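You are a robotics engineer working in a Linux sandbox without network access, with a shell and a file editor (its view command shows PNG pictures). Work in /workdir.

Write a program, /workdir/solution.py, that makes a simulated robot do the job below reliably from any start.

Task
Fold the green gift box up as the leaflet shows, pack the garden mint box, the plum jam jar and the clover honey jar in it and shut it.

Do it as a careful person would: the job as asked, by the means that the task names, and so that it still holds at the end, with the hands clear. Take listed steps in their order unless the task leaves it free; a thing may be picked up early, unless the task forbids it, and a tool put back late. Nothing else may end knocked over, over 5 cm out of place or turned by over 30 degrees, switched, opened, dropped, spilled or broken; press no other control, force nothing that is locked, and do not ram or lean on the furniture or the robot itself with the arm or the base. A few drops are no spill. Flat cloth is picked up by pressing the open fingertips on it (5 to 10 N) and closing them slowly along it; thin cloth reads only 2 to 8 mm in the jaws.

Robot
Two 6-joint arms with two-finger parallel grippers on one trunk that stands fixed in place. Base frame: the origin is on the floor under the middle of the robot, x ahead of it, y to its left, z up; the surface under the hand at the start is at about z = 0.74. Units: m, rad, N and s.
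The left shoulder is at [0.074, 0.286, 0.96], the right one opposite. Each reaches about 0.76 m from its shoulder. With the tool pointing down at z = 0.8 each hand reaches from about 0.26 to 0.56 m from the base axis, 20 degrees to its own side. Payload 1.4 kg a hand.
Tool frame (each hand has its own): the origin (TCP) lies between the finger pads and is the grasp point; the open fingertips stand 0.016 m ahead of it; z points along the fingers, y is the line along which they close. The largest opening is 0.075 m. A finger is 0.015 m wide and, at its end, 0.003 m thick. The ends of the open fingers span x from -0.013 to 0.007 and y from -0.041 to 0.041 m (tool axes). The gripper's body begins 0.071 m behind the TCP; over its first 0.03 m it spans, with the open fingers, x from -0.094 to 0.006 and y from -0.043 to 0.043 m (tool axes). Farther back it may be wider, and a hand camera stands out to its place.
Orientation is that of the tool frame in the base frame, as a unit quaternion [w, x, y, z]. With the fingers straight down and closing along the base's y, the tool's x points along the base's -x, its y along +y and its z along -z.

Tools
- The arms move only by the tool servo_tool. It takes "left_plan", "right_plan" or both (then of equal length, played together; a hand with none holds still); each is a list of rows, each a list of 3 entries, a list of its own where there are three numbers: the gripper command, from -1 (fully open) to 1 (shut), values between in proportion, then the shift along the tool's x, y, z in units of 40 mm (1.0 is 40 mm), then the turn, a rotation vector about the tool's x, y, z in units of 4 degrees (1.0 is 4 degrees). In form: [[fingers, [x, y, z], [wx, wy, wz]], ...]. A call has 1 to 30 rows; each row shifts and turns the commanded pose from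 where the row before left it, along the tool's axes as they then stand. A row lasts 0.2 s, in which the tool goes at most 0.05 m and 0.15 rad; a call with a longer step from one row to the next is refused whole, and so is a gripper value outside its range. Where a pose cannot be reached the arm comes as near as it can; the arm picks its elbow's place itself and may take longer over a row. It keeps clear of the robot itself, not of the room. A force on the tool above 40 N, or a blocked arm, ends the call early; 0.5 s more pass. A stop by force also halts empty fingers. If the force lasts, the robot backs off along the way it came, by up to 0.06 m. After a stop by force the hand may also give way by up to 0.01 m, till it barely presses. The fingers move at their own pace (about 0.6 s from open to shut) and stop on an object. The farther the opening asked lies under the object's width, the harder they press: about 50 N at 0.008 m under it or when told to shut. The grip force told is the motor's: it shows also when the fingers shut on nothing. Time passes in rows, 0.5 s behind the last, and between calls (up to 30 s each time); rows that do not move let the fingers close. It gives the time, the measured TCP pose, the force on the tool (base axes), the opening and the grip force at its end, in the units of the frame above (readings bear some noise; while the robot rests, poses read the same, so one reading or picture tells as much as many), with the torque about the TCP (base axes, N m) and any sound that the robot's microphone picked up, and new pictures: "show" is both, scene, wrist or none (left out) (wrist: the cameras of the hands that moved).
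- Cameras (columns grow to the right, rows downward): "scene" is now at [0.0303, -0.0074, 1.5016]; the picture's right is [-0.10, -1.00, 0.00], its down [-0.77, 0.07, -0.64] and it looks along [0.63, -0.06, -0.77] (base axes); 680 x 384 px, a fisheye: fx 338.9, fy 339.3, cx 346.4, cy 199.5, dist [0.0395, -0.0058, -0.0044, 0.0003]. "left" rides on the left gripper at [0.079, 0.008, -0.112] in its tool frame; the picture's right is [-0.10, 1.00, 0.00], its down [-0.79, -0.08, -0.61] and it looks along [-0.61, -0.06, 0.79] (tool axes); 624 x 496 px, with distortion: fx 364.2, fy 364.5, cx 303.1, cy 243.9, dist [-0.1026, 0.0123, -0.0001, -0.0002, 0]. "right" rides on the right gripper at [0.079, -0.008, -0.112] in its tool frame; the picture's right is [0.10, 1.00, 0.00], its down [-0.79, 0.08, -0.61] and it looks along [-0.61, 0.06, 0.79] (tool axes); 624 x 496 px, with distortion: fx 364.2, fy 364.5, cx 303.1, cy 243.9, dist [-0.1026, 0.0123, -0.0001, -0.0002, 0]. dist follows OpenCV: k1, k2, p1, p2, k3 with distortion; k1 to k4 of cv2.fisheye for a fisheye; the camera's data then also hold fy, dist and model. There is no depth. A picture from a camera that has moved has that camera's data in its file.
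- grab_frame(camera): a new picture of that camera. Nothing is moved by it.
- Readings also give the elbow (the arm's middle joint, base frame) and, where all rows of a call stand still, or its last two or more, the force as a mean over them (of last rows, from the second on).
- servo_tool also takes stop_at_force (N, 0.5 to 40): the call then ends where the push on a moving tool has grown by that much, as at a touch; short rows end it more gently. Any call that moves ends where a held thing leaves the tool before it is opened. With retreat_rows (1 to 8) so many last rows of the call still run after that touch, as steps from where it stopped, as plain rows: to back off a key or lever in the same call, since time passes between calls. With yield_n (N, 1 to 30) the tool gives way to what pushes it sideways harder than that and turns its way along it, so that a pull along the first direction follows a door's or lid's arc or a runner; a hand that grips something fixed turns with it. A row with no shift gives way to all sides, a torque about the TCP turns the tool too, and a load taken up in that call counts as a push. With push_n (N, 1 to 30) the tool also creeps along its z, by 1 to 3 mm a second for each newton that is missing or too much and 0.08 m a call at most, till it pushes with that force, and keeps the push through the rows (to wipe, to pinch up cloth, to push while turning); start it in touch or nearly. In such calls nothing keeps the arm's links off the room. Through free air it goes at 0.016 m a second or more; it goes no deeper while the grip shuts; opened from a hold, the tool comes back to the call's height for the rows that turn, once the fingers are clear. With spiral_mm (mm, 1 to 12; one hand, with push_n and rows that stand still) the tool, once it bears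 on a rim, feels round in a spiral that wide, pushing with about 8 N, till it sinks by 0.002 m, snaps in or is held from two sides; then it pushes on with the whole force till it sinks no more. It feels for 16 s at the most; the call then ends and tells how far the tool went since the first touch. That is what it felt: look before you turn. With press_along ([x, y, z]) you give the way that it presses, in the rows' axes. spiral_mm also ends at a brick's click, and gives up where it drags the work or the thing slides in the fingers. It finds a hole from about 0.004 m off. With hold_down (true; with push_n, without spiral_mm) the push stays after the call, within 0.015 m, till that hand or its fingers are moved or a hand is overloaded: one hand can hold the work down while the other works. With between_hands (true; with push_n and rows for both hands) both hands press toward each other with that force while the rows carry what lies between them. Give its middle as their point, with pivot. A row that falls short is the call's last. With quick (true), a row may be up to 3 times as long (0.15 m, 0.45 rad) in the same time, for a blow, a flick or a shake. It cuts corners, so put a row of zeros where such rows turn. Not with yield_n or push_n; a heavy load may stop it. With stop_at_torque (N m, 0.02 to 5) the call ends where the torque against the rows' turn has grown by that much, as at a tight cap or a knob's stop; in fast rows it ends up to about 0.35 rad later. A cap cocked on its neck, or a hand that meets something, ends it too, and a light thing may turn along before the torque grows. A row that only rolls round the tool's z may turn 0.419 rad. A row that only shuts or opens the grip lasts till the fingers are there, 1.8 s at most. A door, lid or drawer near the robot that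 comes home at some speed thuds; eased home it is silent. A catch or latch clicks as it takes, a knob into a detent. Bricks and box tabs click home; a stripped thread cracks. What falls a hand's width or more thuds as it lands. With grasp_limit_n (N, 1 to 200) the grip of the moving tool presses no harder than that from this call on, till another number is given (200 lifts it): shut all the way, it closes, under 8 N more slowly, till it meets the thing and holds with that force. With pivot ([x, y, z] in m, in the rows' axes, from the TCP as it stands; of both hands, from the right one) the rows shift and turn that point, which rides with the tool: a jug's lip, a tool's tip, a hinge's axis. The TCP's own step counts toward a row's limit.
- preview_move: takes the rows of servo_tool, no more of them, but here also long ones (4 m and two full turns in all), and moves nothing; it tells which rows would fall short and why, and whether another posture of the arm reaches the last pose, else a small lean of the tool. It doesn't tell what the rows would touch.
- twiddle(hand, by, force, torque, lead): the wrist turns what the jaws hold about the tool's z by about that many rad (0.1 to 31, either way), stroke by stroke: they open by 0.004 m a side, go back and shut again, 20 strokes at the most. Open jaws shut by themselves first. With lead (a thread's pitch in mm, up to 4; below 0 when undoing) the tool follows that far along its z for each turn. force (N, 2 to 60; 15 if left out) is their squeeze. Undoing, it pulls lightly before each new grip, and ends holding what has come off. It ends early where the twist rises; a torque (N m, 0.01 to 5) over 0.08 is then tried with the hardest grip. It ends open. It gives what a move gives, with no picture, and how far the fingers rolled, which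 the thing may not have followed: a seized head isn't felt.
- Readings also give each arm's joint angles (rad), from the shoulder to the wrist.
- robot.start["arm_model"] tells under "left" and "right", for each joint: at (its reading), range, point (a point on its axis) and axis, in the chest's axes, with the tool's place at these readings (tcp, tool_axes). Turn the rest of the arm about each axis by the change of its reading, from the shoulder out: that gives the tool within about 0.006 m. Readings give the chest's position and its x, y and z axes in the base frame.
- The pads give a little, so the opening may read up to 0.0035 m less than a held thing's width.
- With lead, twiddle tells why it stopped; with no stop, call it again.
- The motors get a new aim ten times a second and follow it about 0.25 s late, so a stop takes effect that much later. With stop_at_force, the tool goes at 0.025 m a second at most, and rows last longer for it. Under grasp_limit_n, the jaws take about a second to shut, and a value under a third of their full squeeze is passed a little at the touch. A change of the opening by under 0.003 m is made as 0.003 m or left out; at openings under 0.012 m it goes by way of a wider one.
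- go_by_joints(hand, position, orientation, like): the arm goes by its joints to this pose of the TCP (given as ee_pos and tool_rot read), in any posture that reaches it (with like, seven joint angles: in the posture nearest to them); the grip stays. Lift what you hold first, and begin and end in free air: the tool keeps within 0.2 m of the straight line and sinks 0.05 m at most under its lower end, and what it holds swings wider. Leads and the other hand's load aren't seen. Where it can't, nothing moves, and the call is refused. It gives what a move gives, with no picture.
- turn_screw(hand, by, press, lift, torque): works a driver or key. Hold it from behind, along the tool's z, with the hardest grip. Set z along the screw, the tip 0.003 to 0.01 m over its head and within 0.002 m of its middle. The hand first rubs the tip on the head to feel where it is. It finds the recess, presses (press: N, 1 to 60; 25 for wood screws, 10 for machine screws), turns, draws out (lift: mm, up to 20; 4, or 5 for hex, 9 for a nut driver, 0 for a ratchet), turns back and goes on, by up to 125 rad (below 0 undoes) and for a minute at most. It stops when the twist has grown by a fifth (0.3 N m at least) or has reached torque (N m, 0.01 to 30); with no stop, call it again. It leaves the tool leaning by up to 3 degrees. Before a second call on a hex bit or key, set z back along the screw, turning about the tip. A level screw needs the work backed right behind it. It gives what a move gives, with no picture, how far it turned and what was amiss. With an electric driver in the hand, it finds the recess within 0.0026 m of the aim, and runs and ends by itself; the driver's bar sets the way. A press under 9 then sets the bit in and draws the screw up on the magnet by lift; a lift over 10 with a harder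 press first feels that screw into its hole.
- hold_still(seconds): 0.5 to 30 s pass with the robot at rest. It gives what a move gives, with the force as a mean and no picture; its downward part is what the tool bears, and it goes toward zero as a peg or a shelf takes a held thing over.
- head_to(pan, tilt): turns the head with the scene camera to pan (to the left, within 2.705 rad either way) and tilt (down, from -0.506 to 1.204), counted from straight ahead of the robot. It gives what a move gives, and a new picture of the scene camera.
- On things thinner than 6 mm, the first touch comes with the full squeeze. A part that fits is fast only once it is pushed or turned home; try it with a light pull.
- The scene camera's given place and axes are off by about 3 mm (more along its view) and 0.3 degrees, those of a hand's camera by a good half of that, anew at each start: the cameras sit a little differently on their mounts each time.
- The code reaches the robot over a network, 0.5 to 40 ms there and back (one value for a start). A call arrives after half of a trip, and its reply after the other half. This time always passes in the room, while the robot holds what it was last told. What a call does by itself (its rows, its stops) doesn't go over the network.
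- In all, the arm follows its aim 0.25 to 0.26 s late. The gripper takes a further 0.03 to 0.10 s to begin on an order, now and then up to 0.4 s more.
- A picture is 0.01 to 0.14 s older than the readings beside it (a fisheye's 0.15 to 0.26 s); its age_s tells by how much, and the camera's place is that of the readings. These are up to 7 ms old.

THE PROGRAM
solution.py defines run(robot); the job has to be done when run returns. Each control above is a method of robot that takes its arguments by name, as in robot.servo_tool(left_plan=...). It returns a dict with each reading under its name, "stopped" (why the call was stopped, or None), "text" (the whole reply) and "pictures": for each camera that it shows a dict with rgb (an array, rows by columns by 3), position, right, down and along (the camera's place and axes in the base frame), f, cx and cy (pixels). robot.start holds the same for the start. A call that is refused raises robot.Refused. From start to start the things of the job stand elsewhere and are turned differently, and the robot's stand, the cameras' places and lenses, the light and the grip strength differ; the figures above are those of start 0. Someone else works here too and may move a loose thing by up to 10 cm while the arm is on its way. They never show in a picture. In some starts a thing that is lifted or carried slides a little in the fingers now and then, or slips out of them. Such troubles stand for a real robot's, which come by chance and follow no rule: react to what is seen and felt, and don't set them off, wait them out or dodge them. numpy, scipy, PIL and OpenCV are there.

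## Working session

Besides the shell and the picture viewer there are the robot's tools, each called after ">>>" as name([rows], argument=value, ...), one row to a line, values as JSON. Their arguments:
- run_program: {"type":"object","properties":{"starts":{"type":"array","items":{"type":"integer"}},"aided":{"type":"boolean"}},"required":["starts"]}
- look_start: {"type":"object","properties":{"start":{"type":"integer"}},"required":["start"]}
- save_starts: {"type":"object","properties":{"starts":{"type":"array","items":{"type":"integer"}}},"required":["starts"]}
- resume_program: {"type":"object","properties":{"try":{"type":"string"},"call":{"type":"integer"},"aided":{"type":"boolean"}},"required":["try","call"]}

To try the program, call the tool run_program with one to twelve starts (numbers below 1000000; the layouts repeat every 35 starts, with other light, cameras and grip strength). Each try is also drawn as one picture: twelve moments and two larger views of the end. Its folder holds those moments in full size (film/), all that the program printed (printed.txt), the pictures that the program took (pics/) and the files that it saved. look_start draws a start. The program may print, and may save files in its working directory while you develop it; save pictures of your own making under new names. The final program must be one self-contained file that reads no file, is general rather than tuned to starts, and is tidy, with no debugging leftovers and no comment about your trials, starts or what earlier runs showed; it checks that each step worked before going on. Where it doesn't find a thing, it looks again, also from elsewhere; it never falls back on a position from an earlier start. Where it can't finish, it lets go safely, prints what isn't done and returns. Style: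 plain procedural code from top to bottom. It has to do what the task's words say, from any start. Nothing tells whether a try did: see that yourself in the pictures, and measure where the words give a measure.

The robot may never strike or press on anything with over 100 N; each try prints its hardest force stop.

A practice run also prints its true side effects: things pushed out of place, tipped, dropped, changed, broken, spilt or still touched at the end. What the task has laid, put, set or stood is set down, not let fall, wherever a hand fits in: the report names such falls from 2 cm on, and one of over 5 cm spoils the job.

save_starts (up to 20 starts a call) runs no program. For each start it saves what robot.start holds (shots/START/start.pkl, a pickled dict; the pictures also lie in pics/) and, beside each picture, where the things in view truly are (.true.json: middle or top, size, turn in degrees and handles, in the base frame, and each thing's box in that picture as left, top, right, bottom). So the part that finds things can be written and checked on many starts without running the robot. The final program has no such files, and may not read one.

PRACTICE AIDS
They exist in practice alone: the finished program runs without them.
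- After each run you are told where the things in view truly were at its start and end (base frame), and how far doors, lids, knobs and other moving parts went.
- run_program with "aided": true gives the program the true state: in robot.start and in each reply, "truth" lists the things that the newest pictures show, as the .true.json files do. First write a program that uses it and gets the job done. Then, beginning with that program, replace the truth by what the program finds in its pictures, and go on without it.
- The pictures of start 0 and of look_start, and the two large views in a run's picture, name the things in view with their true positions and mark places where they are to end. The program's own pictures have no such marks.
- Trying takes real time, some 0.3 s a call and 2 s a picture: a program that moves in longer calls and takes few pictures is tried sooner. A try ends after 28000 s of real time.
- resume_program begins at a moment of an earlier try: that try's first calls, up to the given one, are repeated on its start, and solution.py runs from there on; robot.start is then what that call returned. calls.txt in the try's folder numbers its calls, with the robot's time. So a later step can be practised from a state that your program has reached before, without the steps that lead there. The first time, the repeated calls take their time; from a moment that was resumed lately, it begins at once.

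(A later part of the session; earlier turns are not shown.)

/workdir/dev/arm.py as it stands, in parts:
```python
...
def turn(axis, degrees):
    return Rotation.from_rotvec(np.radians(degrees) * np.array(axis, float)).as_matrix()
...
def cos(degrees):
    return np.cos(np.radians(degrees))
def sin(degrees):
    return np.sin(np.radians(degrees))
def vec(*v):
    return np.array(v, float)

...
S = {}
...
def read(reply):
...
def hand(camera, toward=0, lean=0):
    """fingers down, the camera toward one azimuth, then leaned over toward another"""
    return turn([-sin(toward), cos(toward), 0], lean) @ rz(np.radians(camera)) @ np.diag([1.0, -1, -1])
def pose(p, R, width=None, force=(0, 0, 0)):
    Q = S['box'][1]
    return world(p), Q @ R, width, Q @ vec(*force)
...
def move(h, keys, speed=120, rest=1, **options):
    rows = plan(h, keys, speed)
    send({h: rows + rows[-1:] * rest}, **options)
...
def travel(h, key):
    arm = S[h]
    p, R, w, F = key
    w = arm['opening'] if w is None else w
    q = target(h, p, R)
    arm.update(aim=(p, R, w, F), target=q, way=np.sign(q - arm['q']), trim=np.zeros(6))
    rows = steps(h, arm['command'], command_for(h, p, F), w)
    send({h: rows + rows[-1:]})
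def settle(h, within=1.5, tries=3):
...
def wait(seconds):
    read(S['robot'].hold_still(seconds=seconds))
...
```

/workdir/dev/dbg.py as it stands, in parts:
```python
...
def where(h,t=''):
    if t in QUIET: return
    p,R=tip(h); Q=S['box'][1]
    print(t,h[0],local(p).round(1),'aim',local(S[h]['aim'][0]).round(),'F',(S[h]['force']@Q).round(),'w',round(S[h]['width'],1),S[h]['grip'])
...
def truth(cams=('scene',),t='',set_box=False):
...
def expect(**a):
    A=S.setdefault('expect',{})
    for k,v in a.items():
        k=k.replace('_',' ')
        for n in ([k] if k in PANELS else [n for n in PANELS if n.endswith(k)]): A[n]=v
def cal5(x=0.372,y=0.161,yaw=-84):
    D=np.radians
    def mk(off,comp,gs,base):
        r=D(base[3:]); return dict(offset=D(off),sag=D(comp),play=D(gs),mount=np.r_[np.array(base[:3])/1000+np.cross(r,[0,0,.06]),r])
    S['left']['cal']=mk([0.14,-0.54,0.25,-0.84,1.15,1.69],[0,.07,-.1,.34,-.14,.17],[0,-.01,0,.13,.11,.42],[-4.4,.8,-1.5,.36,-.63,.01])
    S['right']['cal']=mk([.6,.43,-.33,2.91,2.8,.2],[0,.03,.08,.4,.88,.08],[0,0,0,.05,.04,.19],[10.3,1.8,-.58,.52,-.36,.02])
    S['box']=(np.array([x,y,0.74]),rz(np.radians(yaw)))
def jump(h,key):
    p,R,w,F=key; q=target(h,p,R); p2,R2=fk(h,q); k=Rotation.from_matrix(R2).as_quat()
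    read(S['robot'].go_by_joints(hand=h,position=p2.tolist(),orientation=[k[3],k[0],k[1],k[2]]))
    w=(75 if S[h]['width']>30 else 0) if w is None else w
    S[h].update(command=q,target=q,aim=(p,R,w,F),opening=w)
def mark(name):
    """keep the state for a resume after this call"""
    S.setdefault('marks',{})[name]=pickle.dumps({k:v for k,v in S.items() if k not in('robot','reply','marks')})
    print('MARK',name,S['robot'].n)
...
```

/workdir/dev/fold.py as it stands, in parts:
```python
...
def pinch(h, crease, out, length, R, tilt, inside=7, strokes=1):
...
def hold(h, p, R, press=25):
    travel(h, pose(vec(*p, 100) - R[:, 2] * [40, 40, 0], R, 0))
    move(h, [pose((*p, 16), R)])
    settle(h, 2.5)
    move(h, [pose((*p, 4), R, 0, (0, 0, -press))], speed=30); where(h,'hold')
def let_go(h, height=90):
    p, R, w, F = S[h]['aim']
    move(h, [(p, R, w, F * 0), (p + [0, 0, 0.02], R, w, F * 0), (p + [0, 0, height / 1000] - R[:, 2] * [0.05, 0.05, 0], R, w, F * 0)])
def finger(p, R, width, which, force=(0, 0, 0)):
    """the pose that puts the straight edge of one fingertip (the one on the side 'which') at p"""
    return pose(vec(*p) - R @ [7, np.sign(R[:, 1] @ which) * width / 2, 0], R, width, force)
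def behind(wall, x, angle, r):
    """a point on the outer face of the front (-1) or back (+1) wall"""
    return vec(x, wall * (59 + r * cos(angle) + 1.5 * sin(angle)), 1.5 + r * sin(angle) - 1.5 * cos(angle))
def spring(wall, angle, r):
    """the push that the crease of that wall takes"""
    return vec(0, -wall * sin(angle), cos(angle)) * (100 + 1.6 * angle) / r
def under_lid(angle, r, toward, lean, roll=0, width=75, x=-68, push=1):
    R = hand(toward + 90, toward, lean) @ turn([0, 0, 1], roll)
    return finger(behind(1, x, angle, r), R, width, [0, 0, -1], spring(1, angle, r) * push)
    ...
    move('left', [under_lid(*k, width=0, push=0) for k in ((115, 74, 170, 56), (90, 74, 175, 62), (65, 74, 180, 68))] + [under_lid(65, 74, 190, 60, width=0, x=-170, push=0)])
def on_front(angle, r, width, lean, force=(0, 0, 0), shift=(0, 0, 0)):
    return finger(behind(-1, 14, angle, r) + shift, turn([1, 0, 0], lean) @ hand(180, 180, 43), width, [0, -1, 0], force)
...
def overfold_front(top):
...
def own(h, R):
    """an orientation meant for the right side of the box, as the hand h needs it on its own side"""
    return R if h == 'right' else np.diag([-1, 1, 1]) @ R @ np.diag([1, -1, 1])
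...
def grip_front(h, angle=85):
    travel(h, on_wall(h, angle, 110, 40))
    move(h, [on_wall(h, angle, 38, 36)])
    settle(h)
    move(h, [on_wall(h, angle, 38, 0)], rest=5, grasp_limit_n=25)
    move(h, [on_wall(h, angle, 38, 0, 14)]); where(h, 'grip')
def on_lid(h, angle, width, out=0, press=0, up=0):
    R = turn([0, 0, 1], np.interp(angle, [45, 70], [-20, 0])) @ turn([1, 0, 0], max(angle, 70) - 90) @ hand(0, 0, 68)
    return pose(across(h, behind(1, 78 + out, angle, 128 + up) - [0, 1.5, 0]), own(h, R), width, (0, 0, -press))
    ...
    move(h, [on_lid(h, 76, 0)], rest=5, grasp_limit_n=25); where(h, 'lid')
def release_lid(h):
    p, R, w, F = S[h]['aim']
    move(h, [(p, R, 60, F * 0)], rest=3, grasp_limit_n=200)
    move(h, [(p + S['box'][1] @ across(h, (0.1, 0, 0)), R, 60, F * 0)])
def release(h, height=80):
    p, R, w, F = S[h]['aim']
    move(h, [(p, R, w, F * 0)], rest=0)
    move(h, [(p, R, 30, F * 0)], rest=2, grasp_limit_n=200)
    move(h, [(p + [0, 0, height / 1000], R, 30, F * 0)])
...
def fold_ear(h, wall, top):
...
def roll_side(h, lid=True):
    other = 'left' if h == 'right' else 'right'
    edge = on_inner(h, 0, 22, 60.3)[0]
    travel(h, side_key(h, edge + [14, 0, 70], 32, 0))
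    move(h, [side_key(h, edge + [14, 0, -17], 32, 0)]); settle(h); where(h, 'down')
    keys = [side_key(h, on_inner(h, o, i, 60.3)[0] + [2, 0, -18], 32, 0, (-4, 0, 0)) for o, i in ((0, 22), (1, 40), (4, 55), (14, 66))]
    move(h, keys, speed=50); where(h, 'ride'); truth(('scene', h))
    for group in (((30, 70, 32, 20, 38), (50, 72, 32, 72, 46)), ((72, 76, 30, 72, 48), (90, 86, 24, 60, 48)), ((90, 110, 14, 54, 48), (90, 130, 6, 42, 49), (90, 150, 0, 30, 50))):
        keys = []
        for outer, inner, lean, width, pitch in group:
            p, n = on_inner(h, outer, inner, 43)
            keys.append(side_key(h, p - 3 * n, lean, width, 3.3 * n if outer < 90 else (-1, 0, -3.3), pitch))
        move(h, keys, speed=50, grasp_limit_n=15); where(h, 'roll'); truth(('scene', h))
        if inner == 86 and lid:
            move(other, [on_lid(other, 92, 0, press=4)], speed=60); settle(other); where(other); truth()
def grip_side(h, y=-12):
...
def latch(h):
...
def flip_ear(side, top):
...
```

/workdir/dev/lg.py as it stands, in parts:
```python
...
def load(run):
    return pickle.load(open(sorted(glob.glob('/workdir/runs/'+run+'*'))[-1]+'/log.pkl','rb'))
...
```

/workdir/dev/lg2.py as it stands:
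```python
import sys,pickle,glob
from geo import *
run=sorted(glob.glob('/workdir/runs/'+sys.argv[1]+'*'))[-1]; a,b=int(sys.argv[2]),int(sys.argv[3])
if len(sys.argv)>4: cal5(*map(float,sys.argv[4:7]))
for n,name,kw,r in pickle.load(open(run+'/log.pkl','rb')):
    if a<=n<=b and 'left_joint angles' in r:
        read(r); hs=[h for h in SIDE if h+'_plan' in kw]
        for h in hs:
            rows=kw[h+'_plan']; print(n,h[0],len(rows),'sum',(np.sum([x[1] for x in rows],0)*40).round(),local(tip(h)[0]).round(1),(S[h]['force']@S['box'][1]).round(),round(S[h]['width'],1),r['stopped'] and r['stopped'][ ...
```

```bash
cd /workdir/dev && cp fold.py old/fold_v1.py && python3 - <<'E'
s=open('fold.py').read()
a=s.index('def under_lid'); b=s.index('def on_front')
s=s[:a]+'''def under_lid(angle, x=70, width=75, push=1, press=0):
    """the right hand at the lid's right side, its lower finger on the lid's outer face"""
    pitch, dip = np.interp(angle, [5, 70], [-22, 22]), np.interp(angle, [5, 20, 65], [21, 15, 0])
    R = turn([1, 0, 0], angle - 90) @ turn([0, 0, 1], -dip) @ hand(0, 0, 90 - pitch)
    r = np.interp(angle, [5, 70], [117, 121])
    return finger(behind(1, x, angle, r) + vec(0, -sin(angle), cos(angle)) * (1.5 if width == 0 else 0), R, width, [0, sin(angle), -cos(angle)], spring(1, angle, r) * push - vec(0, 0, press))
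def raise_lid():
    p, R, w, F = under_lid(4, 170, push=0)
    travel('right', (p + [0, 0, 0.06], R, w, F))
    move('right', [under_lid(4, 160, push=0)])
    settle('right'); where('right','hover')
    move('right', [under_lid(4, 110, push=0), under_lid(5, push=0.5)], speed=60, rest=0)
    move('right', [under_lid(15), under_lid(30, 72), under_lid(50, 74, 60), under_lid(65, 76, 35), under_lid(76, 78, 16)], speed=70)
    settle('right'); where('right'); truth(('scene','right'))
    move('right', [under_lid(76, 78, 0)], rest=5, grasp_limit_n=25)
    move('right', [under_lid(76, 78, 0, 0, 6)]); where('right', 'lid')
'''+s[b:]
a=s.index('def on_lid'); b=s.index('def release_lid')
s=s[:a]+s[b:]
s=s.replace("move(other, [on_lid(other, 92, 0, press=4)], speed=60)","move(other, [under_lid(92, 78, 0, 0, 4)], speed=60)")
open('fold.py','w').write(s)
E
cat > e33.py <<'E'
def main(robot):
    cal5()
    jump('right',pose((400,-60,200),hand(-60,-30,20),0)); jump('left',pose((-40,-70,120),hand(-90),75)); wait(.5)
    pinch('left',(168.2,0),0,60.3,hand(-90,-90,6),55,5); truth(t='rel',set_box=True)
    pinch('left',(-35,-59),-90,62.6,hand(180),48,5); truth(t='rel',set_box=True)
    pinch('left',(-168.2,0),180,60.3,hand(-90),55,5); truth(t='rel',set_box=True)
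    pinch('left',(87.1,190),0,53.4,hand(-90,-90,30),50,5); truth(t='rel',set_box=True)
    expect(front=21,inner=22,right_wing=16)
    for side in (-1,1):
        pinch('left',(side*94.9,86),90-90*side,54.5,hand(-90,-90,10),58,5,2); truth(t='rel',set_box=True)
        flip_ear(side,148); truth(set_box=True)
    expect(back_ear=86)
    mark('p')
    travel('left',pose((-170,-40,130),hand(200,200,30),75))
    hold("right",(82,16),hand(0,-20,39))
    overfold_front(145); truth(('scene','left'),set_box=True); expect(front=83)
    mark('f')
    grip_front('left')
    let_go('right'); truth(set_box=True)
    fold_ear('right',-1,142); truth(set_box=True); expect(right_front_ear=82)
    grip_front('right'); release('left'); truth(set_box=True)
    fold_ear('left',-1,142); truth(set_box=True); expect(left_front_ear=80)
    release('right'); truth(set_box=True)
    mark('g')
    travel('right',pose((200,-20,150),hand(-20,-20,40),75))
    hold('left',(5,10),own('left',hand(0,-20,30)))
    travel('right',pose((220,120,110),under_lid(4)[1]@np.eye(3),75)) if 0 else None
    raise_lid(); truth(set_box=True); expect(back=76,right_wing=0)
    mark('b')
    let_go('left',110)
    travel('left',pose((-200,0,130),hand(-90,-90,30),0))
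    p,R,w,F=S['right']['aim']; move('right',[(p+[0.04,0.03,0],R,w,F)],speed=50); settle('right'); truth(set_box=True)
    mark('h')
    roll_side('left'); expect(back=88)
    mark('q')
    latch('left')
    mark('l')
E
./mk e33.py
```

```text
sim time 290
flip_ear:426<main l.plate/table 8, l.plate/base 7
overfold_front:323<main hands 17
brace:319<overfold_front hands 17
overfold_front:325<main hands 15
overfold_front:326<main hands 19
raise_lid:308<main r.plate/table 7
raise_lid:310<main r.plate/table 7
main:531 r.plate/right wing 6
roll_side:398<main r.plate/right wing 3
latch:410<main l.plate/left front ear 9
latch:411<main l.plate/left front ear 9
```

```bash
cd /workdir/dev && sed -i 's/\[5, 20, 65\], \[21, 15, 0\]/[5, 20, 65], [26, 17, 0]/' fold.py && sed -i '/if 0 else None/d' e33.py && ./mk e33.py
```

```text
sim time 290
flip_ear:426<main l.plate/table 8, l.plate/base 7
overfold_front:323<main hands 17
brace:319<overfold_front hands 17
overfold_front:325<main hands 15
overfold_front:326<main hands 19
main:530 r.plate/right wing 6
roll_side:398<main r.plate/right wing 3
latch:410<main l.plate/left front ear 9
latch:411<main l.plate/left front ear 9
```

>>> resume_program(try="011_start5", call=10, aided=true)

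```text
start 5: the program ran to its end; ended at 386 s after 241 calls; force stops 0; side effects: none; picture: runs/061_start5/film.png
truly, at the start (base frame, m): green gift box middle [0.359, 0.138, 0.741], turned -82.0 degrees; garden mint box middle [0.359, -0.195, 0.758], turned 62.0 degrees; green gift box inside top [0.363, 0.138, 0.743], turned -82.0 degrees; plum jam jar middle [0.505, -0.274, 0.764], turned 62.0 degrees; clover honey jar middle [0.432, -0.234, 0.764], turned 62.0 degrees; green gift box front wall middle [0.27, 0.125, 0.741], turned to 0.0 degrees (shut 90.0, open 0.0); green gift box right front ear middle [0.288, 0.005, 0.741], turned to -0.0 degrees (shut 90.0, open 0.0); green gift box right outer wall middle [0.378, 0.009, 0.741], turned to -0.0 degrees (shut 90.0, open 0.0); green gift box right wall top middle [0.383, -0.026, 0.741], turned to 0.0 degrees (shut 90.0, open 0.0); green gift box back wall middle [0.449, 0.151, 0.741], turned to -0.0 degrees (shut 90.0, open 0.0); preserves tray middle [0.43, -0.233, 0.745], turned 62.0 degrees; green gift box right back ear middle [0.465, 0.03, 0.741], turned to 0.0 degrees (shut 90.0, open 0.0); green gift box right inner wall middle [0.388, -0.06, 0.741], turned to 0.0 degrees (shut 90.0, open 0.0); green gift box left front ear middle [0.253, 0.245, 0.741], turned to -0.0 degrees (shut 90.0, open 0.0); green gift box left outer wall middle [0.34, 0.266, 0.741], turned to -0.0 degrees (shut 90.0, open 0.0); green gift box left back ear middle [0.43, 0.27, 0.741], turned to 0.0 degrees (shut 90.0, open 0.0)
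truly, at the end (base frame, m): green gift box middle [0.396, 0.107, 0.742], turned -74.0 degrees; garden mint box middle [0.359, -0.195, 0.758], turned 62.0 degrees; green gift box inside top [0.399, 0.108, 0.743], turned -74.0 degrees; clover honey jar middle [0.432, -0.234, 0.764], turned 62.0 degrees; green gift box left wall top middle [0.352, 0.266, 0.742], turned to -0.2 degrees (shut 90.0, open 0.0); green gift box left outer wall middle [0.361, 0.232, 0.742], turned to -0.0 degrees (shut 90.0, open 0.0); green gift box left inner wall middle [0.343, 0.297, 0.752], turned to 19.6 degrees (shut 90.0, open 0.0); green gift box left front ear middle [0.334, 0.193, 0.774], turned to 79.7 degrees (shut 90.0, open 0.0); green gift box left back ear middle [0.456, 0.224, 0.768], turned to 86.4 degrees (shut 90.0, open 0.0); green gift box right back ear middle [0.507, 0.038, 0.768], turned to 86.5 degrees (shut 90.0, open 0.0); green gift box back wall middle [0.483, 0.131, 0.742], turned to -0.0 degrees (shut 90.0, open 0.0); green gift box right front ear middle [0.387, 0.003, 0.774], turned to 82.7 degrees (shut 90.0, open 0.0); green gift box front wall middle [0.336, 0.091, 0.773], turned to 84.2 degrees (shut 90.0, open 0.0); green gift box right outer wall middle [0.43, -0.018, 0.742], turned to 0.4 degrees (shut 90.0, open 0.0); green gift box lid middle [0.569, 0.155, 0.742], turned to 0.1 degrees (shut 90.0, open 0.0); green gift box left lid wing middle [0.54, 0.262, 0.742], turned to 0.1 degrees (shut 90.0, open 0.0)
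truly, parts that move: green gift box front wall turns from 90 (shut) to 0 (open) degrees: 0 at the start, 0 to 141.4 on the way, 84.2 at the end; green gift box right front ear turns from 90 (shut) to 0 (open) degrees: -0 at the start, -13.7 to 152.8 on the way, 82.7 at the end; green gift box right outer wall turns from 90 (shut) to 0 (open) degrees: -0 at the start, -0.1 to 1.2 on the way, 0.4 at the end; green gift box right wall top turns from 90 (shut) to 0 (open) degrees: 0 at the start, -0.8 to 0.3 on the way, -0.7 at the end; green gift box back wall turns from 90 (shut) to 0 (open) degrees: -0 at the start, -0.1 to 1.1 on the way, -0 at the end; green gift box right back ear turns from 90 (shut) to 0 (open) degrees: 0 at the start, 0 to 148.7 on the way, 86.5 at the end; green gift box right inner wall turns from 90 (shut) to 0 (open) degrees: 0 at the start, 0 to 58.8 on the way, 22.9 at the end; green gift box left front ear turns from 90 (shut) to 0 (open) degrees: -0 at the start, -13.7 to 152.9 on the way, 79.7 at the end
```

```bash
cd /workdir/dev && W=170 ./pr 061 | tail -42
```

```text
 T #172 ([0.38, 0.16, 0.742], -78.0, 0) F=84.9 lbe=86.6 lfe=142.7 liw=26.1 rbe=86.7 rfe=83 riw=22.9 rlw=9.5
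 T #175 ([0.38, 0.16, 0.742], -78.0, 0) F=84.8 lbe=86.6 lfe=79.9 liw=26.1 rbe=86.7 rfe=83 riw=22.9 rlw=9.5
 T #179 ([0.38, 0.16, 0.742], -78.0, 0) F=84.5 lbe=86.6 lfe=79.9 liw=26.1 rbe=86.7 rfe=83 riw=22.9
MARK g 179
hold l [-2.3 0.6 0.8] aim [5. 10. 4.] F [-6. -4. 31.] w 0.0 42.2
 r [73.4 81.3 137.1] aim [75. 84. 127.] F [-1. 1. -0.] w 15.6 0.1
 T #195 ([0.385, 0.162, 0.741], -74.0, 0) B=1.1 F=84.3 lbe=86.6 lfe=79.8 lid=-1.2 rbe=86.7 rfe=83 riw=22.9 rlw=36.6
lid r [81.2 86.9 112.1] aim [75. 90. 125.] F [-0. -0. 1.] w 0.0 39.1
 T #198 ([0.385, 0.162, 0.741], -74.0, 0) B=1.1 F=84.3 lbe=86.6 lfe=79.8 lid=-1.2 liw=26.1 rbe=86.7 riw=22.9 rlw=36.6
MARK b 198
UNREACHABLE right [70. 110. 125.] [0.5 1.42 0.24 0.95 -1.2 -0.8]
UNREACHABLE right [67. 118. 125.] [0.5 1.42 0.24 0.94 -1.2 -0.79]
UNREACHABLE right [64. 126. 125.] [0.51 1.42 0.24 0.93 -1.2 -0.79]
 T #205 ([0.385, 0.162, 0.741], -74.0, 0) B=1.1 F=84.3 lbe=86.6 lfe=79.8 lid=-1.2 liw=26.1 rbe=86.7 riw=22.9 rlw=36.6
MARK h 205
ride l [-165. 20.7 71.8] aim [-180. 26. 66.] F [-1. 2. -3.] w 0.0 41.4
 T #212 ([0.394, 0.116, 0.761], -75.0, 7) F=84.3 lbe=86.6 lfe=79.8 liw=28.1 low=3.1 lwt=1.7 rbe=86.7 rfe=82.9 rlw=36.5 row=1.2
roll l [-142.8 14.2 75.9] aim [-154. 25. 81.] F [-1. 0. 2.] w 72.0 0.1
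 T #215 ([0.397, 0.103, 0.742], -74.0, 0) F=84.2 lbe=86.5 lfe=79.7 liw=26.3 rbe=86.6 rfe=82.9 rlw=36.4
roll l [-80.2 14.8 59.8] aim [-81. 25. 70.] F [-1. -1. 0.] w 60.4 0.1
 T #218 ([0.397, 0.103, 0.742], -74.0, 0) F=84.2 lbe=86.5 lfe=79.7 liw=26.3 rbe=86.6 rfe=82.9 rlw=36.4
UNREACHABLE right [66. 116. 126.] [0.51 1.42 0.24 0.93 -1.19 -0.82]
 r [75.8 48.6 114.8] aim [75. 55. 129.] F [-0. 2. -1.] w 0.0 38.4
 T #223 ([0.397, 0.103, 0.742], -74.0, 0) F=84.2 lbe=86.5 lfe=79.7 liw=26.3 rbe=86.6 rfe=82.9 rlw=36.4
roll l [-78.4 16.2 29.2] aim [-81. 24. 37.] F [-2. -1. 2.] w 30.4 0.2
 T #226 ([0.397, 0.103, 0.742], -74.0, 0) F=84.3 lbe=86.5 lfe=80 liw=26.3 rbe=86.6 rfe=82.9
MARK q 226
in l [-95.3 28.1 31.4] aim [-95. 28. 31.] F [2. -0. 2.] w 18.4 0.1
 T #228 ([0.397, 0.103, 0.742], -74.0, 0) F=84.3 lbe=86.5 lfe=80 liw=26.3 rbe=86.6 rfe=82.9
squeeze l [-104.3 10. 5.3] aim [-95. 28. 24.] F [0. 0. 7.] w 0.0 22.0
 T #230 ([0.397, 0.103, 0.742], -74.0, 0) F=84.3 lbe=86.5 lfe=79.9 liw=26.3 rbe=86.6 rfe=82.9
open l [-104.4 10.7 5.5] aim [-95. 28. 24.] F [1. 1. 9.] w 17.8 0.1
 T #232 ([0.396, 0.107, 0.742], -74.0, 0) F=84.3 lbe=86.5 lfe=79.8 liw=19.5 lwt=-1.4 rbe=86.5 rfe=82.7
squeeze l [-106.9 9.6 5.] aim [-95. 28. 24.] F [-0. 0. 10.] w 0.0 39.7
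 T #234 ([0.396, 0.106, 0.742], -74.0, 0) F=84.2 lbe=86.5 lfe=79.8 liw=19.7 rbe=86.5
open l [-104.2 9.5 5.] aim [-95. 28. 24.] F [1. 0. 9.] w 17.8 0.1
 T #236 ([0.396, 0.107, 0.741], -74.0, 0) F=84.2 lbe=86.4 lfe=79.7 liw=19.6 rbe=86.5 rfe=82.7
squeeze l [-105. 9.4 4.8] aim [-95. 28. 24.] F [0. 0. 10.] w 0.0 32.5
 T #238 ([0.396, 0.107, 0.742], -74.0, 0) F=84.2 lbe=86.4 lfe=79.7 liw=19.6 rbe=86.5 rfe=82.7
open l [-103.4 9.9 5.3] aim [-95. 28. 24.] F [1. 0. 10.] w 17.8 0.0
 T #240 ([0.396, 0.107, 0.741], -74.0, 0) F=84.2 lbe=86.4 lfe=79.7 liw=19.6 rbe=86.5 rfe=82.7
MARK l 241
```

```bash
cd /workdir/dev && W=150 ./pr 061 | grep -E '^ T' | head -14; ls ../runs/061_start5/pics | tail -22 | tr '\n' ' '; CROP=180,60,300 python3 sh.py 061 scene,right 4 0.5 190 206
```

```text
 T rel #16 ([0.372, 0.164, 0.742], -84.0, 0) riw=22.9
 T rel #26 ([0.372, 0.165, 0.742], -84.0, 0) F=17
 T rel #37 ([0.372, 0.161, 0.741], -83.0, 0) F=17.1 liw=26.4 riw=22.9
 T rel #50 ([0.371, 0.157, 0.742], -82.0, 0) riw=22.9 rlw=9.5
 T rel #70 ([0.37, 0.158, 0.742], -79.0, 0) F=17.4 lbe=67.1 liw=26.2
 T #83 ([0.37, 0.159, 0.742], -78.0, 0) F=17.4 lbe=87 liw=26.2
 T rel #101 ([0.369, 0.161, 0.742], -77.0, 0) F=17.5 lbe=86.6 rbe=44.5 riw=22.9 rlw=9.5
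 T #112 ([0.374, 0.156, 0.742], -78.0, 0) F=17.5 lbe=86.6 rbe=86.9 riw=22.9 rlw=9.5
 T #131 ([0.377, 0.159, 0.741], -79.0, 0) F=141.4 lbe=86.6 liw=26.2 rbe=86.8 rfe=-13.7 riw=22.9 rlw=9.5
 T #136 ([0.378, 0.159, 0.741], -79.0, 0) F=84 lbe=86.6 liw=26.2 rbe=86.8 riw=22.9 rlw=9.5
 T #145 ([0.378, 0.159, 0.742], -79.0, 0) F=85.2 lbe=86.6 liw=26.1 rbe=86.8 riw=22.9 rlw=9.5
 T #152 ([0.38, 0.161, 0.742], -78.0, 0) F=84.5 lbe=86.6 liw=26.1 rbe=86.8 rfe=145.3 riw=22.9 rlw=9.5
 T #155 ([0.38, 0.161, 0.742], -78.0, 0) F=84.4 lbe=86.6 liw=26.1 rbe=86.8 rfe=83 riw=22.9 rlw=9.5
 T #166 ([0.379, 0.16, 0.742], -78.0, 0) F=84.8 lbe=86.6 liw=26.1 rbe=86.7 rfe=83 riw=22.9 rlw=9.5
258_left.json 258_left.png 263_scene.json 263_scene.png 265_scene.json 265_scene.png 266_left.json 266_left.png 268_scene.json 268_scene.png 270_scene.json 270_scene.png 272_scene.json 272_scene.png 274_scene.json 274_scene.png 276_scene.json 276_scene.png 278_scene.json 278_scene.png 280_scene.json 280_scene.png 
```

```bash
cd /workdir/dev && ls ../runs/061_start5/pics | grep png | tail -26 | tr '\n' ' '; python3 lg2.py 061 180 196 0.38 0.16 -78 | cut -c1-170; CROP=180,60,300 python3 sh.py 061 scene,right 4 0.5 200 235
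```

```text
194_scene.png 205_scene.png 210_scene.png 211_left.png 214_scene.png 218_scene.png 234_scene.png 235_right.png 238_scene.png 245_scene.png 251_scene.png 252_left.png 254_scene.png 255_left.png 257_scene.png 258_left.png 263_scene.png 265_scene.png 266_left.png 268_scene.png 270_scene.png 272_scene.png 274_scene.png 276_scene.png 278_scene.png 280_scene.png 180 r 5 sum [ 100.  -62. -105.] [203.  -21.5 149.7] [-1.  2.  1.] 75.0 None
181 l 6 sum [-153.   34.   35.] [ -9.4   5.9 102.9] [ 1.  1. -1.] 0.0 None
182 l 5 sum [ 39. -28.  94.] [ 4.6  9.3 16.2] [-1.  1.  2.] 0.0 None
183 l 6 sum [ 51. -44.  24.] [-2.3  0.6  0.8] [-6. -4. 31.] 0.0 None
184 r 12 sum [ -91. -150.  113.] [158.5 176.   98.9] [-1. -4.  0.] 75.0 None
185 r 4 sum [ 21. -52.  34.] [147.5 177.9  39.7] [ 0. -4.  2.] 75.0 None
186 r 2 sum [-22.  38.  -7.] [147.  180.8  44.3] [ 1. -1. -0.] 75.0 None
187 r 2 sum [13. -9.  0.] [144.7 181.   45.1] [ 1.  5. -2.] 75.0 None
188 r 2 sum [-5. -7. -8.] [149.1 178.3  39.8] [-0.  3. -2.] 75.0 None
189 r 9 sum [47. 21. 89.] [ 81.7 195.   44.4] [ 7. -6.  3.] 75.0 None
190 r 21 sum [  4. 137. -45.] [ 71.4  74.9 133.7] [0. 5. 0.] 15.6 None
191 r 2 sum [ 27. -16.   1.] [ 74.   83.  128.6] [ 0. -5.  0.] 15.6 None
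192 r 2 sum [12.  5.  1.] [ 75.2  81.9 121.8] [-0.  1.  0.] 15.6 None
193 r 3 sum [-48.  15. -13.] [ 73.4  81.3 137.1] [-1.  1. -0.] 15.6 None
196 r 6 sum [38. -9. 10.] [ 73.5  81.7 128.8] [ 0. -5.  0.] 0.0 None
```

View /workdir/dev/t.jpg

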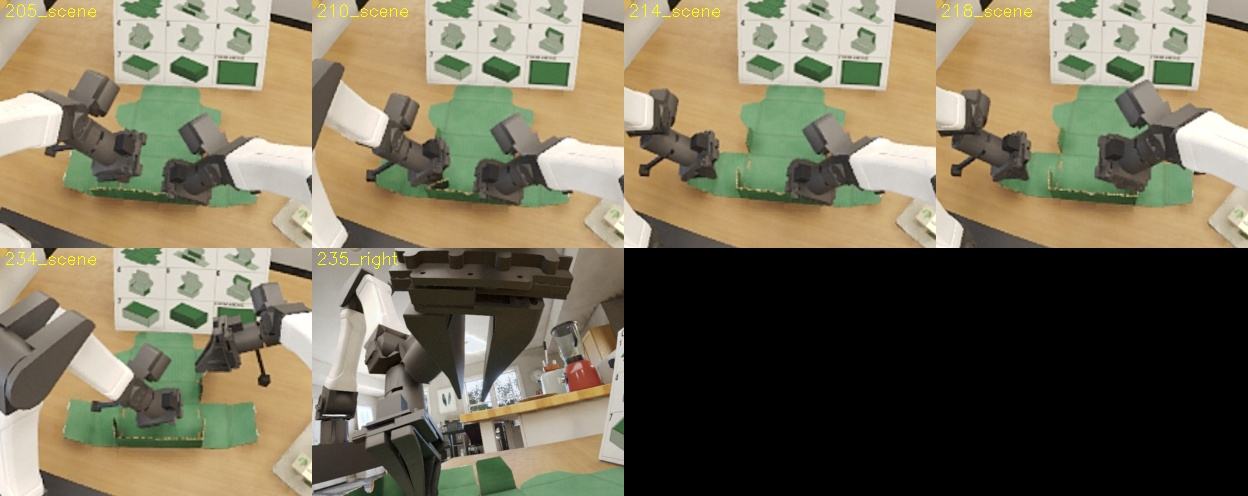

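```bash
cd /workdir/dev && python3 - <<'E'
s=open('fold.py').read()
a=s.index('def raise_lid'); b=s.index("    move('right', [under_lid(15)")
s=s[:a]+'''def raise_lid():
    p, R, w, F = under_lid(4, 170, push=0)
    travel('right', (p + [0, 0, 0.06], R, w, F))
    move('right', [under_lid(4, 165, push=0)])
    settle('right', 2.5); where('right','hover')
    move('right', [under_lid(1.5, 160, push=0, press=5), under_lid(1.5, 120, push=0, press=4)], speed=40, rest=0); where('right')
    move('right', [under_lid(3, 100, push=0), under_lid(5, push=0.5)], speed=60, rest=0); where('right')
'''+s[b:]
s+='''
def carry(h, x, y, yaw):
    """slides the box, held by this hand, to that place on the table"""
    p, R, w, F = S[h]['aim']
    (c0, Q0), keys = S['box'], []
    yaw0 = np.degrees(np.arctan2(Q0[1, 0], Q0[0, 0]))
    for t in np.linspace(0.25, 1, 4):
        c, T = c0 + (vec(x, y, c0[2]) - c0) * t, turn([0, 0, 1], (yaw - yaw0) * t)
        keys.append((c + T @ (p - c0), T @ R, w, F))
    move(h, keys, speed=60); settle(h)
    S['box'] = c, T @ Q0
'''
open('fold.py','w').write(s)
E
cat > e34.py <<'E'
def main(robot):
    travel('right',pose((200,-20,150),hand(-20,-20,40),75))
    hold('left',(5,10),own('left',hand(0,-20,30))); truth(set_box=True)
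    raise_lid(); a=truth(set_box=True); expect(back=76,right_wing=0)
    if a.get('B',70)<60: return
    mark('b')
    let_go('left',110)
    travel('left',pose((-200,0,130),hand(-90,-90,30),0))
    carry('right',0.415,0.17,-92); truth(set_box=True)
    mark('h')
    roll_side('left'); expect(back=88)
    mark('q')
    latch('left')
    mark('l')
E
./mk e34.py 061 g
```

```text
sim time 57
travel:206<main l.cam/BODY 180
travel:207<main l.cam/BODY 180
latch:411<main l.plate/left front ear 9
latch:412<main l.plate/left front ear 9
resume 061_start5 189
```

>>> resume_program(try="061_start5", call=189, aided=true)

```text
start 5: the program ran to its end; ended at 328 s after 11 calls; force stops 1, the hardest at 42 N; side effects: gift box right dust is still touched; picture: runs/062_start5/film.png
truly, at the start (base frame, m): green gift box middle [0.359, 0.138, 0.741], turned -82.0 degrees; garden mint box middle [0.359, -0.195, 0.758], turned 62.0 degrees; green gift box inside top [0.363, 0.138, 0.743], turned -82.0 degrees; plum jam jar middle [0.505, -0.274, 0.764], turned 62.0 degrees; clover honey jar middle [0.432, -0.234, 0.764], turned 62.0 degrees; green gift box front wall middle [0.27, 0.125, 0.741], turned to 0.0 degrees (shut 90.0, open 0.0); green gift box right front ear middle [0.288, 0.005, 0.741], turned to -0.0 degrees (shut 90.0, open 0.0); green gift box right outer wall middle [0.378, 0.009, 0.741], turned to -0.0 degrees (shut 90.0, open 0.0); green gift box right wall top middle [0.383, -0.026, 0.741], turned to 0.0 degrees (shut 90.0, open 0.0); green gift box back wall middle [0.449, 0.151, 0.741], turned to -0.0 degrees (shut 90.0, open 0.0); preserves tray middle [0.43, -0.233, 0.745], turned 62.0 degrees; green gift box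 right back ear middle [0.465, 0.03, 0.741], turned to 0.0 degrees (shut 90.0, open 0.0); green gift box right inner wall middle [0.388, -0.06, 0.741], turned to 0.0 degrees (shut 90.0, open 0.0); green gift box left front ear middle [0.253, 0.245, 0.741], turned to -0.0 degrees (shut 90.0, open 0.0); green gift box left outer wall middle [0.34, 0.266, 0.741], turned to -0.0 degrees (shut 90.0, open 0.0); green gift box left back ear middle [0.43, 0.27, 0.741], turned to 0.0 degrees (shut 90.0, open 0.0)
truly, at the end (base frame, m): green gift box middle [0.38, 0.16, 0.742], turned -78.0 degrees; garden mint box middle [0.359, -0.195, 0.758], turned 62.0 degrees; green gift box inside top [0.384, 0.161, 0.743], turned -78.0 degrees; green gift box right lid wing middle [0.58, 0.092, 0.747], turned to 14.3 degrees (shut 90.0, open 0.0); green gift box front wall middle [0.32, 0.147, 0.773], turned to 84.3 degrees (shut 90.0, open 0.0); green gift box back wall middle [0.469, 0.18, 0.742], turned to 0.0 degrees (shut 90.0, open 0.0); green gift box right back ear middle [0.488, 0.085, 0.768], turned to 86.7 degrees (shut 90.0, open 0.0); green gift box left front ear middle [0.324, 0.25, 0.774], turned to 79.9 degrees (shut 90.0, open 0.0); green gift box right front ear middle [0.366, 0.057, 0.774], turned to 83.0 degrees (shut 90.0, open 0.0); green gift box lid middle [0.556, 0.199, 0.742], turned to -0.0 degrees (shut 90.0, open 0.0); green gift box left back ear middle [0.447, 0.274, 0.768], turned to 86.6 degrees (shut 90.0, open 0.0); green gift box left outer wall middle [0.353, 0.287, 0.742], turned to 0.0 degrees (shut 90.0, open 0.0); green gift box right outer wall middle [0.408, 0.033, 0.742], turned to 0.1 degrees (shut 90.0, open 0.0); green gift box tuck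 flap middle [0.639, 0.217, 0.742], turned to 0.1 degrees (shut 90.0, open 0.0); green gift box left wall top middle [0.345, 0.321, 0.742], turned to -0.2 degrees (shut 90.0, open 0.0); green gift box right wall top middle [0.416, -0.001, 0.742], turned to -0.7 degrees (shut 90.0, open 0.0)
truly, parts that move: green gift box front wall turns from 90 (shut) to 0 (open) degrees: 0 at the start, 0 to 141.4 on the way, 84.3 at the end; green gift box right front ear turns from 90 (shut) to 0 (open) degrees: -0 at the start, -13.7 to 152.8 on the way, 83 at the end; green gift box right outer wall turns from 90 (shut) to 0 (open) degrees: -0 at the start, -0.1 to 0.2 on the way, 0.1 at the end; green gift box right wall top turns from 90 (shut) to 0 (open) degrees: 0 at the start, -0.8 to 0.3 on the way, -0.7 at the end; green gift box back wall turns from 90 (shut) to 0 (open) degrees: -0 at the start, -0.1 to -0 on the way, 0 at the end; green gift box right back ear turns from 90 (shut) to 0 (open) degrees: 0 at the start, 0 to 148.7 on the way, 86.7 at the end; green gift box right inner wall turns from 90 (shut) to 0 (open) degrees: 0 at the start, 0 to 58.8 on the way, 22.9 at the end; green gift box left front ear turns from 90 (shut) to 0 (open) degrees: -0 at the start, -13.7 to 152.9 on the way, 79.9 at the end
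Traceback (most recent call last):
  File "solution.py", line 508, in run
    try: main(robot)
         ~~~~^^^^^^^
  File "solution.py", line 515, in main
    raise_lid(); a=truth(set_box=True); expect(back=76,right_wing=0)
    ~~~~~~~~~^^
  File "solution.py", line 311, in raise_lid
    move('right', [under_lid(3, 100, push=0), under_lid(5, push=0.5)], speed=60, rest=0); where('right')
    ~~~~^^^^^^^^^^^^^^^^^^^^^^^^^^^^^^^^^^^^^^^^^^^^^^^^^^^^^^^^^^^^^^^^^^^^^^^^^^^^^^^^
  File "solution.py", line 195, in move
    send({h: rows + rows[-1:] * rest}, **options)
    ~~~~^^^^^^^^^^^^^^^^^^^^^^^^^^^^^^^^^^^^^^^^^
  File "solution.py", line 139, in send
    raise RuntimeError(str(reply['stopped']) + ' '.join(l for l in reply['text'].split('\n') if 'reach' in l))
RuntimeError: stopped in row 4 (left hand): the force on the tool passed its limit at 42 N (the readings are from after the stop); the commanded pose is now the measured one
```

```bash
cd /workdir/dev && W=170 ./pr 062
```

```text
== /workdir/runs/062_start5
hold l [-2. 0.2 0.4] aim [5. 10. 4.] F [-5. -5. 32.] w 0.0 41.4
 T #5 ([0.38, 0.16, 0.741], -78.0, 0) F=84.4 lbe=86.6 lfe=79.9 rbe=86.7 rfe=83 riw=22.9
 r [133.2 193.6 33.8] aim [106. 182. 38.] F [4. -4. 6.] w 74.8 0.0
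Traceback (most recent call last):
 File "solution.py", line 508, in run
 try: main(robot)
 ~~~~^^^^^^^
 File "solution.py", line 515, in main
 raise_lid(); a=truth(set_box=True); expect(back=76,right_wing=0)
 ~~~~~~~~~^^
 File "solution.py", line 311, in raise_lid
 move('right', [under_lid(3, 100,), under_lid(5,)], speed=60,); where('right')
 ~~~~^^^^^^^^^^^^^^^^^^^^^^^^^^^^^^^^^^^^^^^^^^^^^^^^^^^^^^^^^^^^^^^^^^^^^^^^^^^^^^^^
 File "solution.py", line 195, in move
 send({h: rows + rows[-1:] * rest}, **options)
 ~~~~^^^^^^^^^^^^^^^^^^^^^^^^^^^^^^^^^^^^^^^^^
 File "solution.py", line 139, in send
 raise RuntimeError(str(reply['stopped']) + ' '.join(l for l in reply['text'].split('\n') if 'reach' in l))
RuntimeError: stopped in row 4 (left hand): the force on the tool passed its limit at 42 N (the readings are from after the stop); the commanded pose is now the measured 
```

```bash
cd /workdir/dev && python3 lg2.py 062 1 12 0.38 0.16 -78 | cut -c1-170; python3 - <<'E'
import pickle
L=pickle.load(open('/workdir/runs/062_start5/log.pkl','rb'))
for n,name,kw,d in L[3:]:
    if 'left_wrist_force' in d: print(n,name,d['time_s'],d['left_ee_pos'],d['left_wrist_force'],d['left_joint angles'],d['right_wrist_force'])
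print(L[-1][3]['text'][:600])
E
ls ../runs/062_start5/film
```

```text
1 r 5 sum [ 100.  -62. -105.] [204.3 -21.8 149.3] [-0.  2.  1.] 75.0 None
2 l 6 sum [-153.   34.   35.] [ -9.7   5.4 102.7] [ 0.  1. -1.] 0.0 None
3 l 5 sum [ 39. -28.  94.] [ 4.2  8.3 16.1] [-0. -0.  1.] 0.0 None
4 l 6 sum [ 51. -44.  24.] [-2.   0.2  0.4] [-5. -5. 32.] 0.0 None
6 r 12 sum [ -91. -150.  113.] [157.7 176.6  99.5] [ 0. -4.  2.] 75.0 None
7 r 4 sum [ 19. -54.  29.] [152.6 178.9  40.2] [ 1. -4.  1.] 75.0 None
8 r 2 sum [-20.  37.  -7.] [151.5 182.4  45.9] [-0. -0. -1.] 75.0 None
9 r 2 sum [15. -3. -1.] [150.4 179.6  44.2] [ 0.  4. -1.] 75.0 None
10 r 8 sum [ 35. -44.  50.] [133.2 193.6  33.8] [ 4. -4.  6.] 74.8 None
11 r 5 sum [ 4. 64. 32.] [101.7 185.6  37. ] [-1.  1. -1.] 75.0 stopped in row 4 (left hand): the force on the too
3 servo_tool 316.4 [0.3844, 0.1654, 0.7669] [-0.2, 0.2, 0.7] [0.347, 0.419, 0.0, 2.306, 0.019, 1.269, -0.915] [2.3, 1.6, 0.1]
4 servo_tool 318.1 [0.3758, 0.17, 0.7515] [-6.2, 3.9, 31.7] [0.346, 0.461, 0.0, 2.318, 0.002, 1.272, -0.915] [3.0, 1.4, -0.5]
6 servo_tool 321.1 [0.3758, 0.1699, 0.7515] [-6.6, 2.5, 30.8] [0.346, 0.461, 0.0, 2.32, -0.002, 1.272, -0.913] [-4.1, -1.0, 1.8]
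7 servo_tool 322.6 [0.3758, 0.1699, 0.7515] [-6.3, 2.9, 31.1] [0.346, 0.461, 0.0, 2.32, -0.002, 1.272, -0.911] [-4.0, -1.5, 1.0]
8 servo_tool 323.5 [0.3759, 0.1699, 0.7515] [-6.9, 3.7, 31.6] [0.346, 0.461, 0.0, 2.32, -0.003, 1.272, -0.911] [-0.5, 0.1, -0.7]
9 servo_tool 324.4 [0.3759, 0.1699, 0.7515] [-6.6, 3.6, 31.3] [0.346, 0.461, 0.0, 2.32, -0.003, 1.272, -0.911] [4.2, 0.8, -1.3]
10 servo_tool 326.6 [0.3759, 0.1699, 0.7514] [-5.6, 3.6, 31.2] [0.344, 0.461, 0.0, 2.321, -0.005, 1.272, -0.911] [-3.3, -5.1, 5.5]
11 servo_tool 327.8 [0.3822, 0.1679, 0.7574] [-0.6, -0.1, 0.5] [0.344, 0.445, 0.0, 2.321, -0.019, 1.271, -0.909] [0.4, 1.1, -0.6]
time_s: 327.8
left_ee_pos: [0.3822, 0.1679, 0.7574]
left_tool_rot: [0.227, 0.592, 0.768, -0.087]
left_wrist_force: [-0.6, -0.1, 0.5]
left_torque: [0.01, -0.03, -0.02]
left_width: 0.0
left_gripper_force: 0.1
left_joint angles: [0.344, 0.445, 0.0, 2.321, -0.019, 1.271, -0.909]
left_elbow: [0.186, 0.2549, 1.1981]
right_ee_pos: [0.5736, 0.0819, 0.798]
right_tool_rot: [0.146, -0.009, 0.822, 0.551]
right_wrist_force: [0.4, 1.1, -0.6]
right_torque: [0.0, -0.01, -0.05]
right_width: 0.075
right_gripper_force: 0.1
right_joint angles: [0.41, 1.335, 0.0, 0.955, -0.171, 0.735, 0.874]
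right_elbow: [0.314, -
00_11s.png
01_30s.png
02_48s.png
03_74s.png
04_91s.png
05_112s.png
06_136s.png
07_163s.png
08_192s.png
09_254s.png
10_300s.png
11_328s.png
```

```bash
cd /workdir/dev && python3 - <<'E'
s=open('fold.py').read()
s=s.replace("""    move(h, [pose((*p, 4), R, 0, (0, 0, -press))], speed=30); where(h,'hold')""","""    move(h, [pose((*p, 3), R, 0, (0, 0, -3))], speed=30)
    move(h, [pose((*p, 3), R, 0, (0, 0, -press))], speed=30); where(h,'hold')""")
s=s.replace("under_lid(1.5, 160, push=0, press=5), under_lid(1.5, 120, push=0, press=4)","under_lid(1.5, 160, push=0, press=3), under_lid(1.5, 125, push=0, press=2)")
open('fold.py','w').write(s)
E
sed -i "s/hold('left',(5,10),own('left',hand(0,-20,30)))/hold('left',(15,32),own('left',hand(0,-30,30)),20)/" e34.py; ./mk e34.py 061 g
```

```text
sim time 58
raise_lid:313<main hands 17
travel:206<main l.cam/BODY 173
travel:207<main l.cam/BODY 180
latch:412<main l.plate/left front ear 9
latch:413<main l.plate/left front ear 9
resume 061_start5 189
```

>>> resume_program(try="061_start5", call=189, aided=true)

```text
start 5: the program ran to its end; ended at 374 s after 52 calls; force stops 1, the hardest at 63 N; side effects: gift box lid is still touched; gift box right dust is still touched; gift box left inner is still touched; gift box left roll is still touched; picture: runs/063_start5/film.png
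truly, at the start (base frame, m): green gift box middle [0.359, 0.138, 0.741], turned -82.0 degrees; garden mint box middle [0.359, -0.195, 0.758], turned 62.0 degrees; green gift box inside top [0.363, 0.138, 0.743], turned -82.0 degrees; plum jam jar middle [0.505, -0.274, 0.764], turned 62.0 degrees; clover honey jar middle [0.432, -0.234, 0.764], turned 62.0 degrees; green gift box front wall middle [0.27, 0.125, 0.741], turned to 0.0 degrees (shut 90.0, open 0.0); green gift box right front ear middle [0.288, 0.005, 0.741], turned to -0.0 degrees (shut 90.0, open 0.0); green gift box right outer wall middle [0.378, 0.009, 0.741], turned to -0.0 degrees (shut 90.0, open 0.0); green gift box right wall top middle [0.383, -0.026, 0.741], turned to 0.0 degrees (shut 90.0, open 0.0); green gift box back wall middle [0.449, 0.151, 0.741], turned to -0.0 degrees (shut 90.0, open 0.0); preserves tray middle [0.43, -0.233, 0.745], turned 62.0 degrees; green gift box right back ear middle [0.465, 0.03, 0.741], turned to 0.0 degrees (shut 90.0, open 0.0); green gift box right inner wall middle [0.388, -0.06, 0.741], turned to 0.0 degrees (shut 90.0, open 0.0); green gift box left front ear middle [0.253, 0.245, 0.741], turned to -0.0 degrees (shut 90.0, open 0.0); green gift box left outer wall middle [0.34, 0.266, 0.741], turned to -0.0 degrees (shut 90.0, open 0.0); green gift box left back ear middle [0.43, 0.27, 0.741], turned to 0.0 degrees (shut 90.0, open 0.0)
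truly, at the end (base frame, m): green gift box middle [0.383, 0.173, 0.741], turned -95.0 degrees; garden mint box middle [0.359, -0.195, 0.758], turned 62.0 degrees; green gift box inside top [0.387, 0.173, 0.743], turned -95.0 degrees; plum jam jar middle [0.505, -0.274, 0.764], turned 62.0 degrees; clover honey jar middle [0.432, -0.234, 0.764], turned 62.0 degrees; green gift box left inner wall middle [0.391, 0.259, 0.779], turned to 120.2 degrees (shut 90.0, open 0.0); green gift box left outer wall middle [0.392, 0.271, 0.773], turned to 90.3 degrees (shut 90.0, open 0.0); green gift box right lid wing middle [0.44, 0.057, 0.862], turned to -0.6 degrees (shut 90.0, open 0.0); green gift box left wall top middle [0.392, 0.268, 0.807], turned to 47.7 degrees (shut 90.0, open 0.0); green gift box left front ear middle [0.354, 0.271, 0.775], turned to 90.0 degrees (shut 90.0, open 0.0); green gift box lid middle [0.449, 0.167, 0.861], turned to 11.4 degrees (shut 90.0, open 0.0); green gift box left lid wing middle [0.46, 0.277, 0.862], turned to 0.1 degrees (shut 90.0, open 0.0); green gift box back wall middle [0.447, 0.167, 0.773], turned to 80.9 degrees (shut 90.0, open 0.0); green gift box right back ear middle [0.412, 0.074, 0.775], turned to 86.6 degrees (shut 90.0, open 0.0); green gift box tuck flap middle [0.446, 0.167, 0.946], turned to -0.8 degrees (shut 90.0, open 0.0); green gift box front wall middle [0.32, 0.179, 0.772], turned to 81.3 degrees (shut 90.0, open 0.0)
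truly, parts that move: green gift box front wall turns from 90 (shut) to 0 (open) degrees: 0 at the start, 0 to 84.5 on the way, 81.3 at the end; green gift box right front ear turns from 90 (shut) to 0 (open) degrees: -0 at the start, -0 to 83 on the way, 82.9 at the end; green gift box right outer wall turns from 90 (shut) to 0 (open) degrees: -0 at the start, -0 to 0.1 on the way, 0.1 at the end; green gift box right wall top turns from 90 (shut) to 0 (open) degrees: 0 at the start, -0.7 to 0 on the way, -0.7 at the end; green gift box back wall turns from 90 (shut) to 0 (open) degrees: -0 at the start, -0 to 80.9 on the way, 80.9 at the end; green gift box right back ear turns from 90 (shut) to 0 (open) degrees: 0 at the start, 0 to 86.7 on the way, 86.6 at the end; green gift box right inner wall turns from 90 (shut) to 0 (open) degrees: 0 at the start, 0 to 22.9 on the way, 22.9 at the end; green gift box left front ear turns from 90 (shut) to 0 (open) degrees: -0 at the start, -0 to 90.1 on the way, 90 at the end
Traceback (most recent call last):
  File "solution.py", line 509, in run
    try: main(robot)
         ~~~~^^^^^^^
  File "solution.py", line 525, in main
    latch('left')
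    ~~~~~^^^^^^^^
  File "solution.py", line 413, in latch
    move(h, [side_key(h, (86, 24, 19), 0, 18, (0, 0, -30), pitch=50)], speed=30, rest=4); where(h, 'open')
    ~~~~^^^^^^^^^^^^^^^^^^^^^^^^^^^^^^^^^^^^^^^^^^^^^^^^^^^^^^^^^^^^^^^^^^^^^^^^^^^^^^^^
  File "solution.py", line 195, in move
    send({h: rows + rows[-1:] * rest}, **options)
    ~~~~^^^^^^^^^^^^^^^^^^^^^^^^^^^^^^^^^^^^^^^^^
  File "solution.py", line 139, in send
    raise RuntimeError(str(reply['stopped']) + ' '.join(l for l in reply['text'].split('\n') if 'reach' in l))
RuntimeError: stopped in row 2 (left hand): the force on the tool passed its limit at 63 N (the readings are from after the stop); the commanded pose is now the measured one
```

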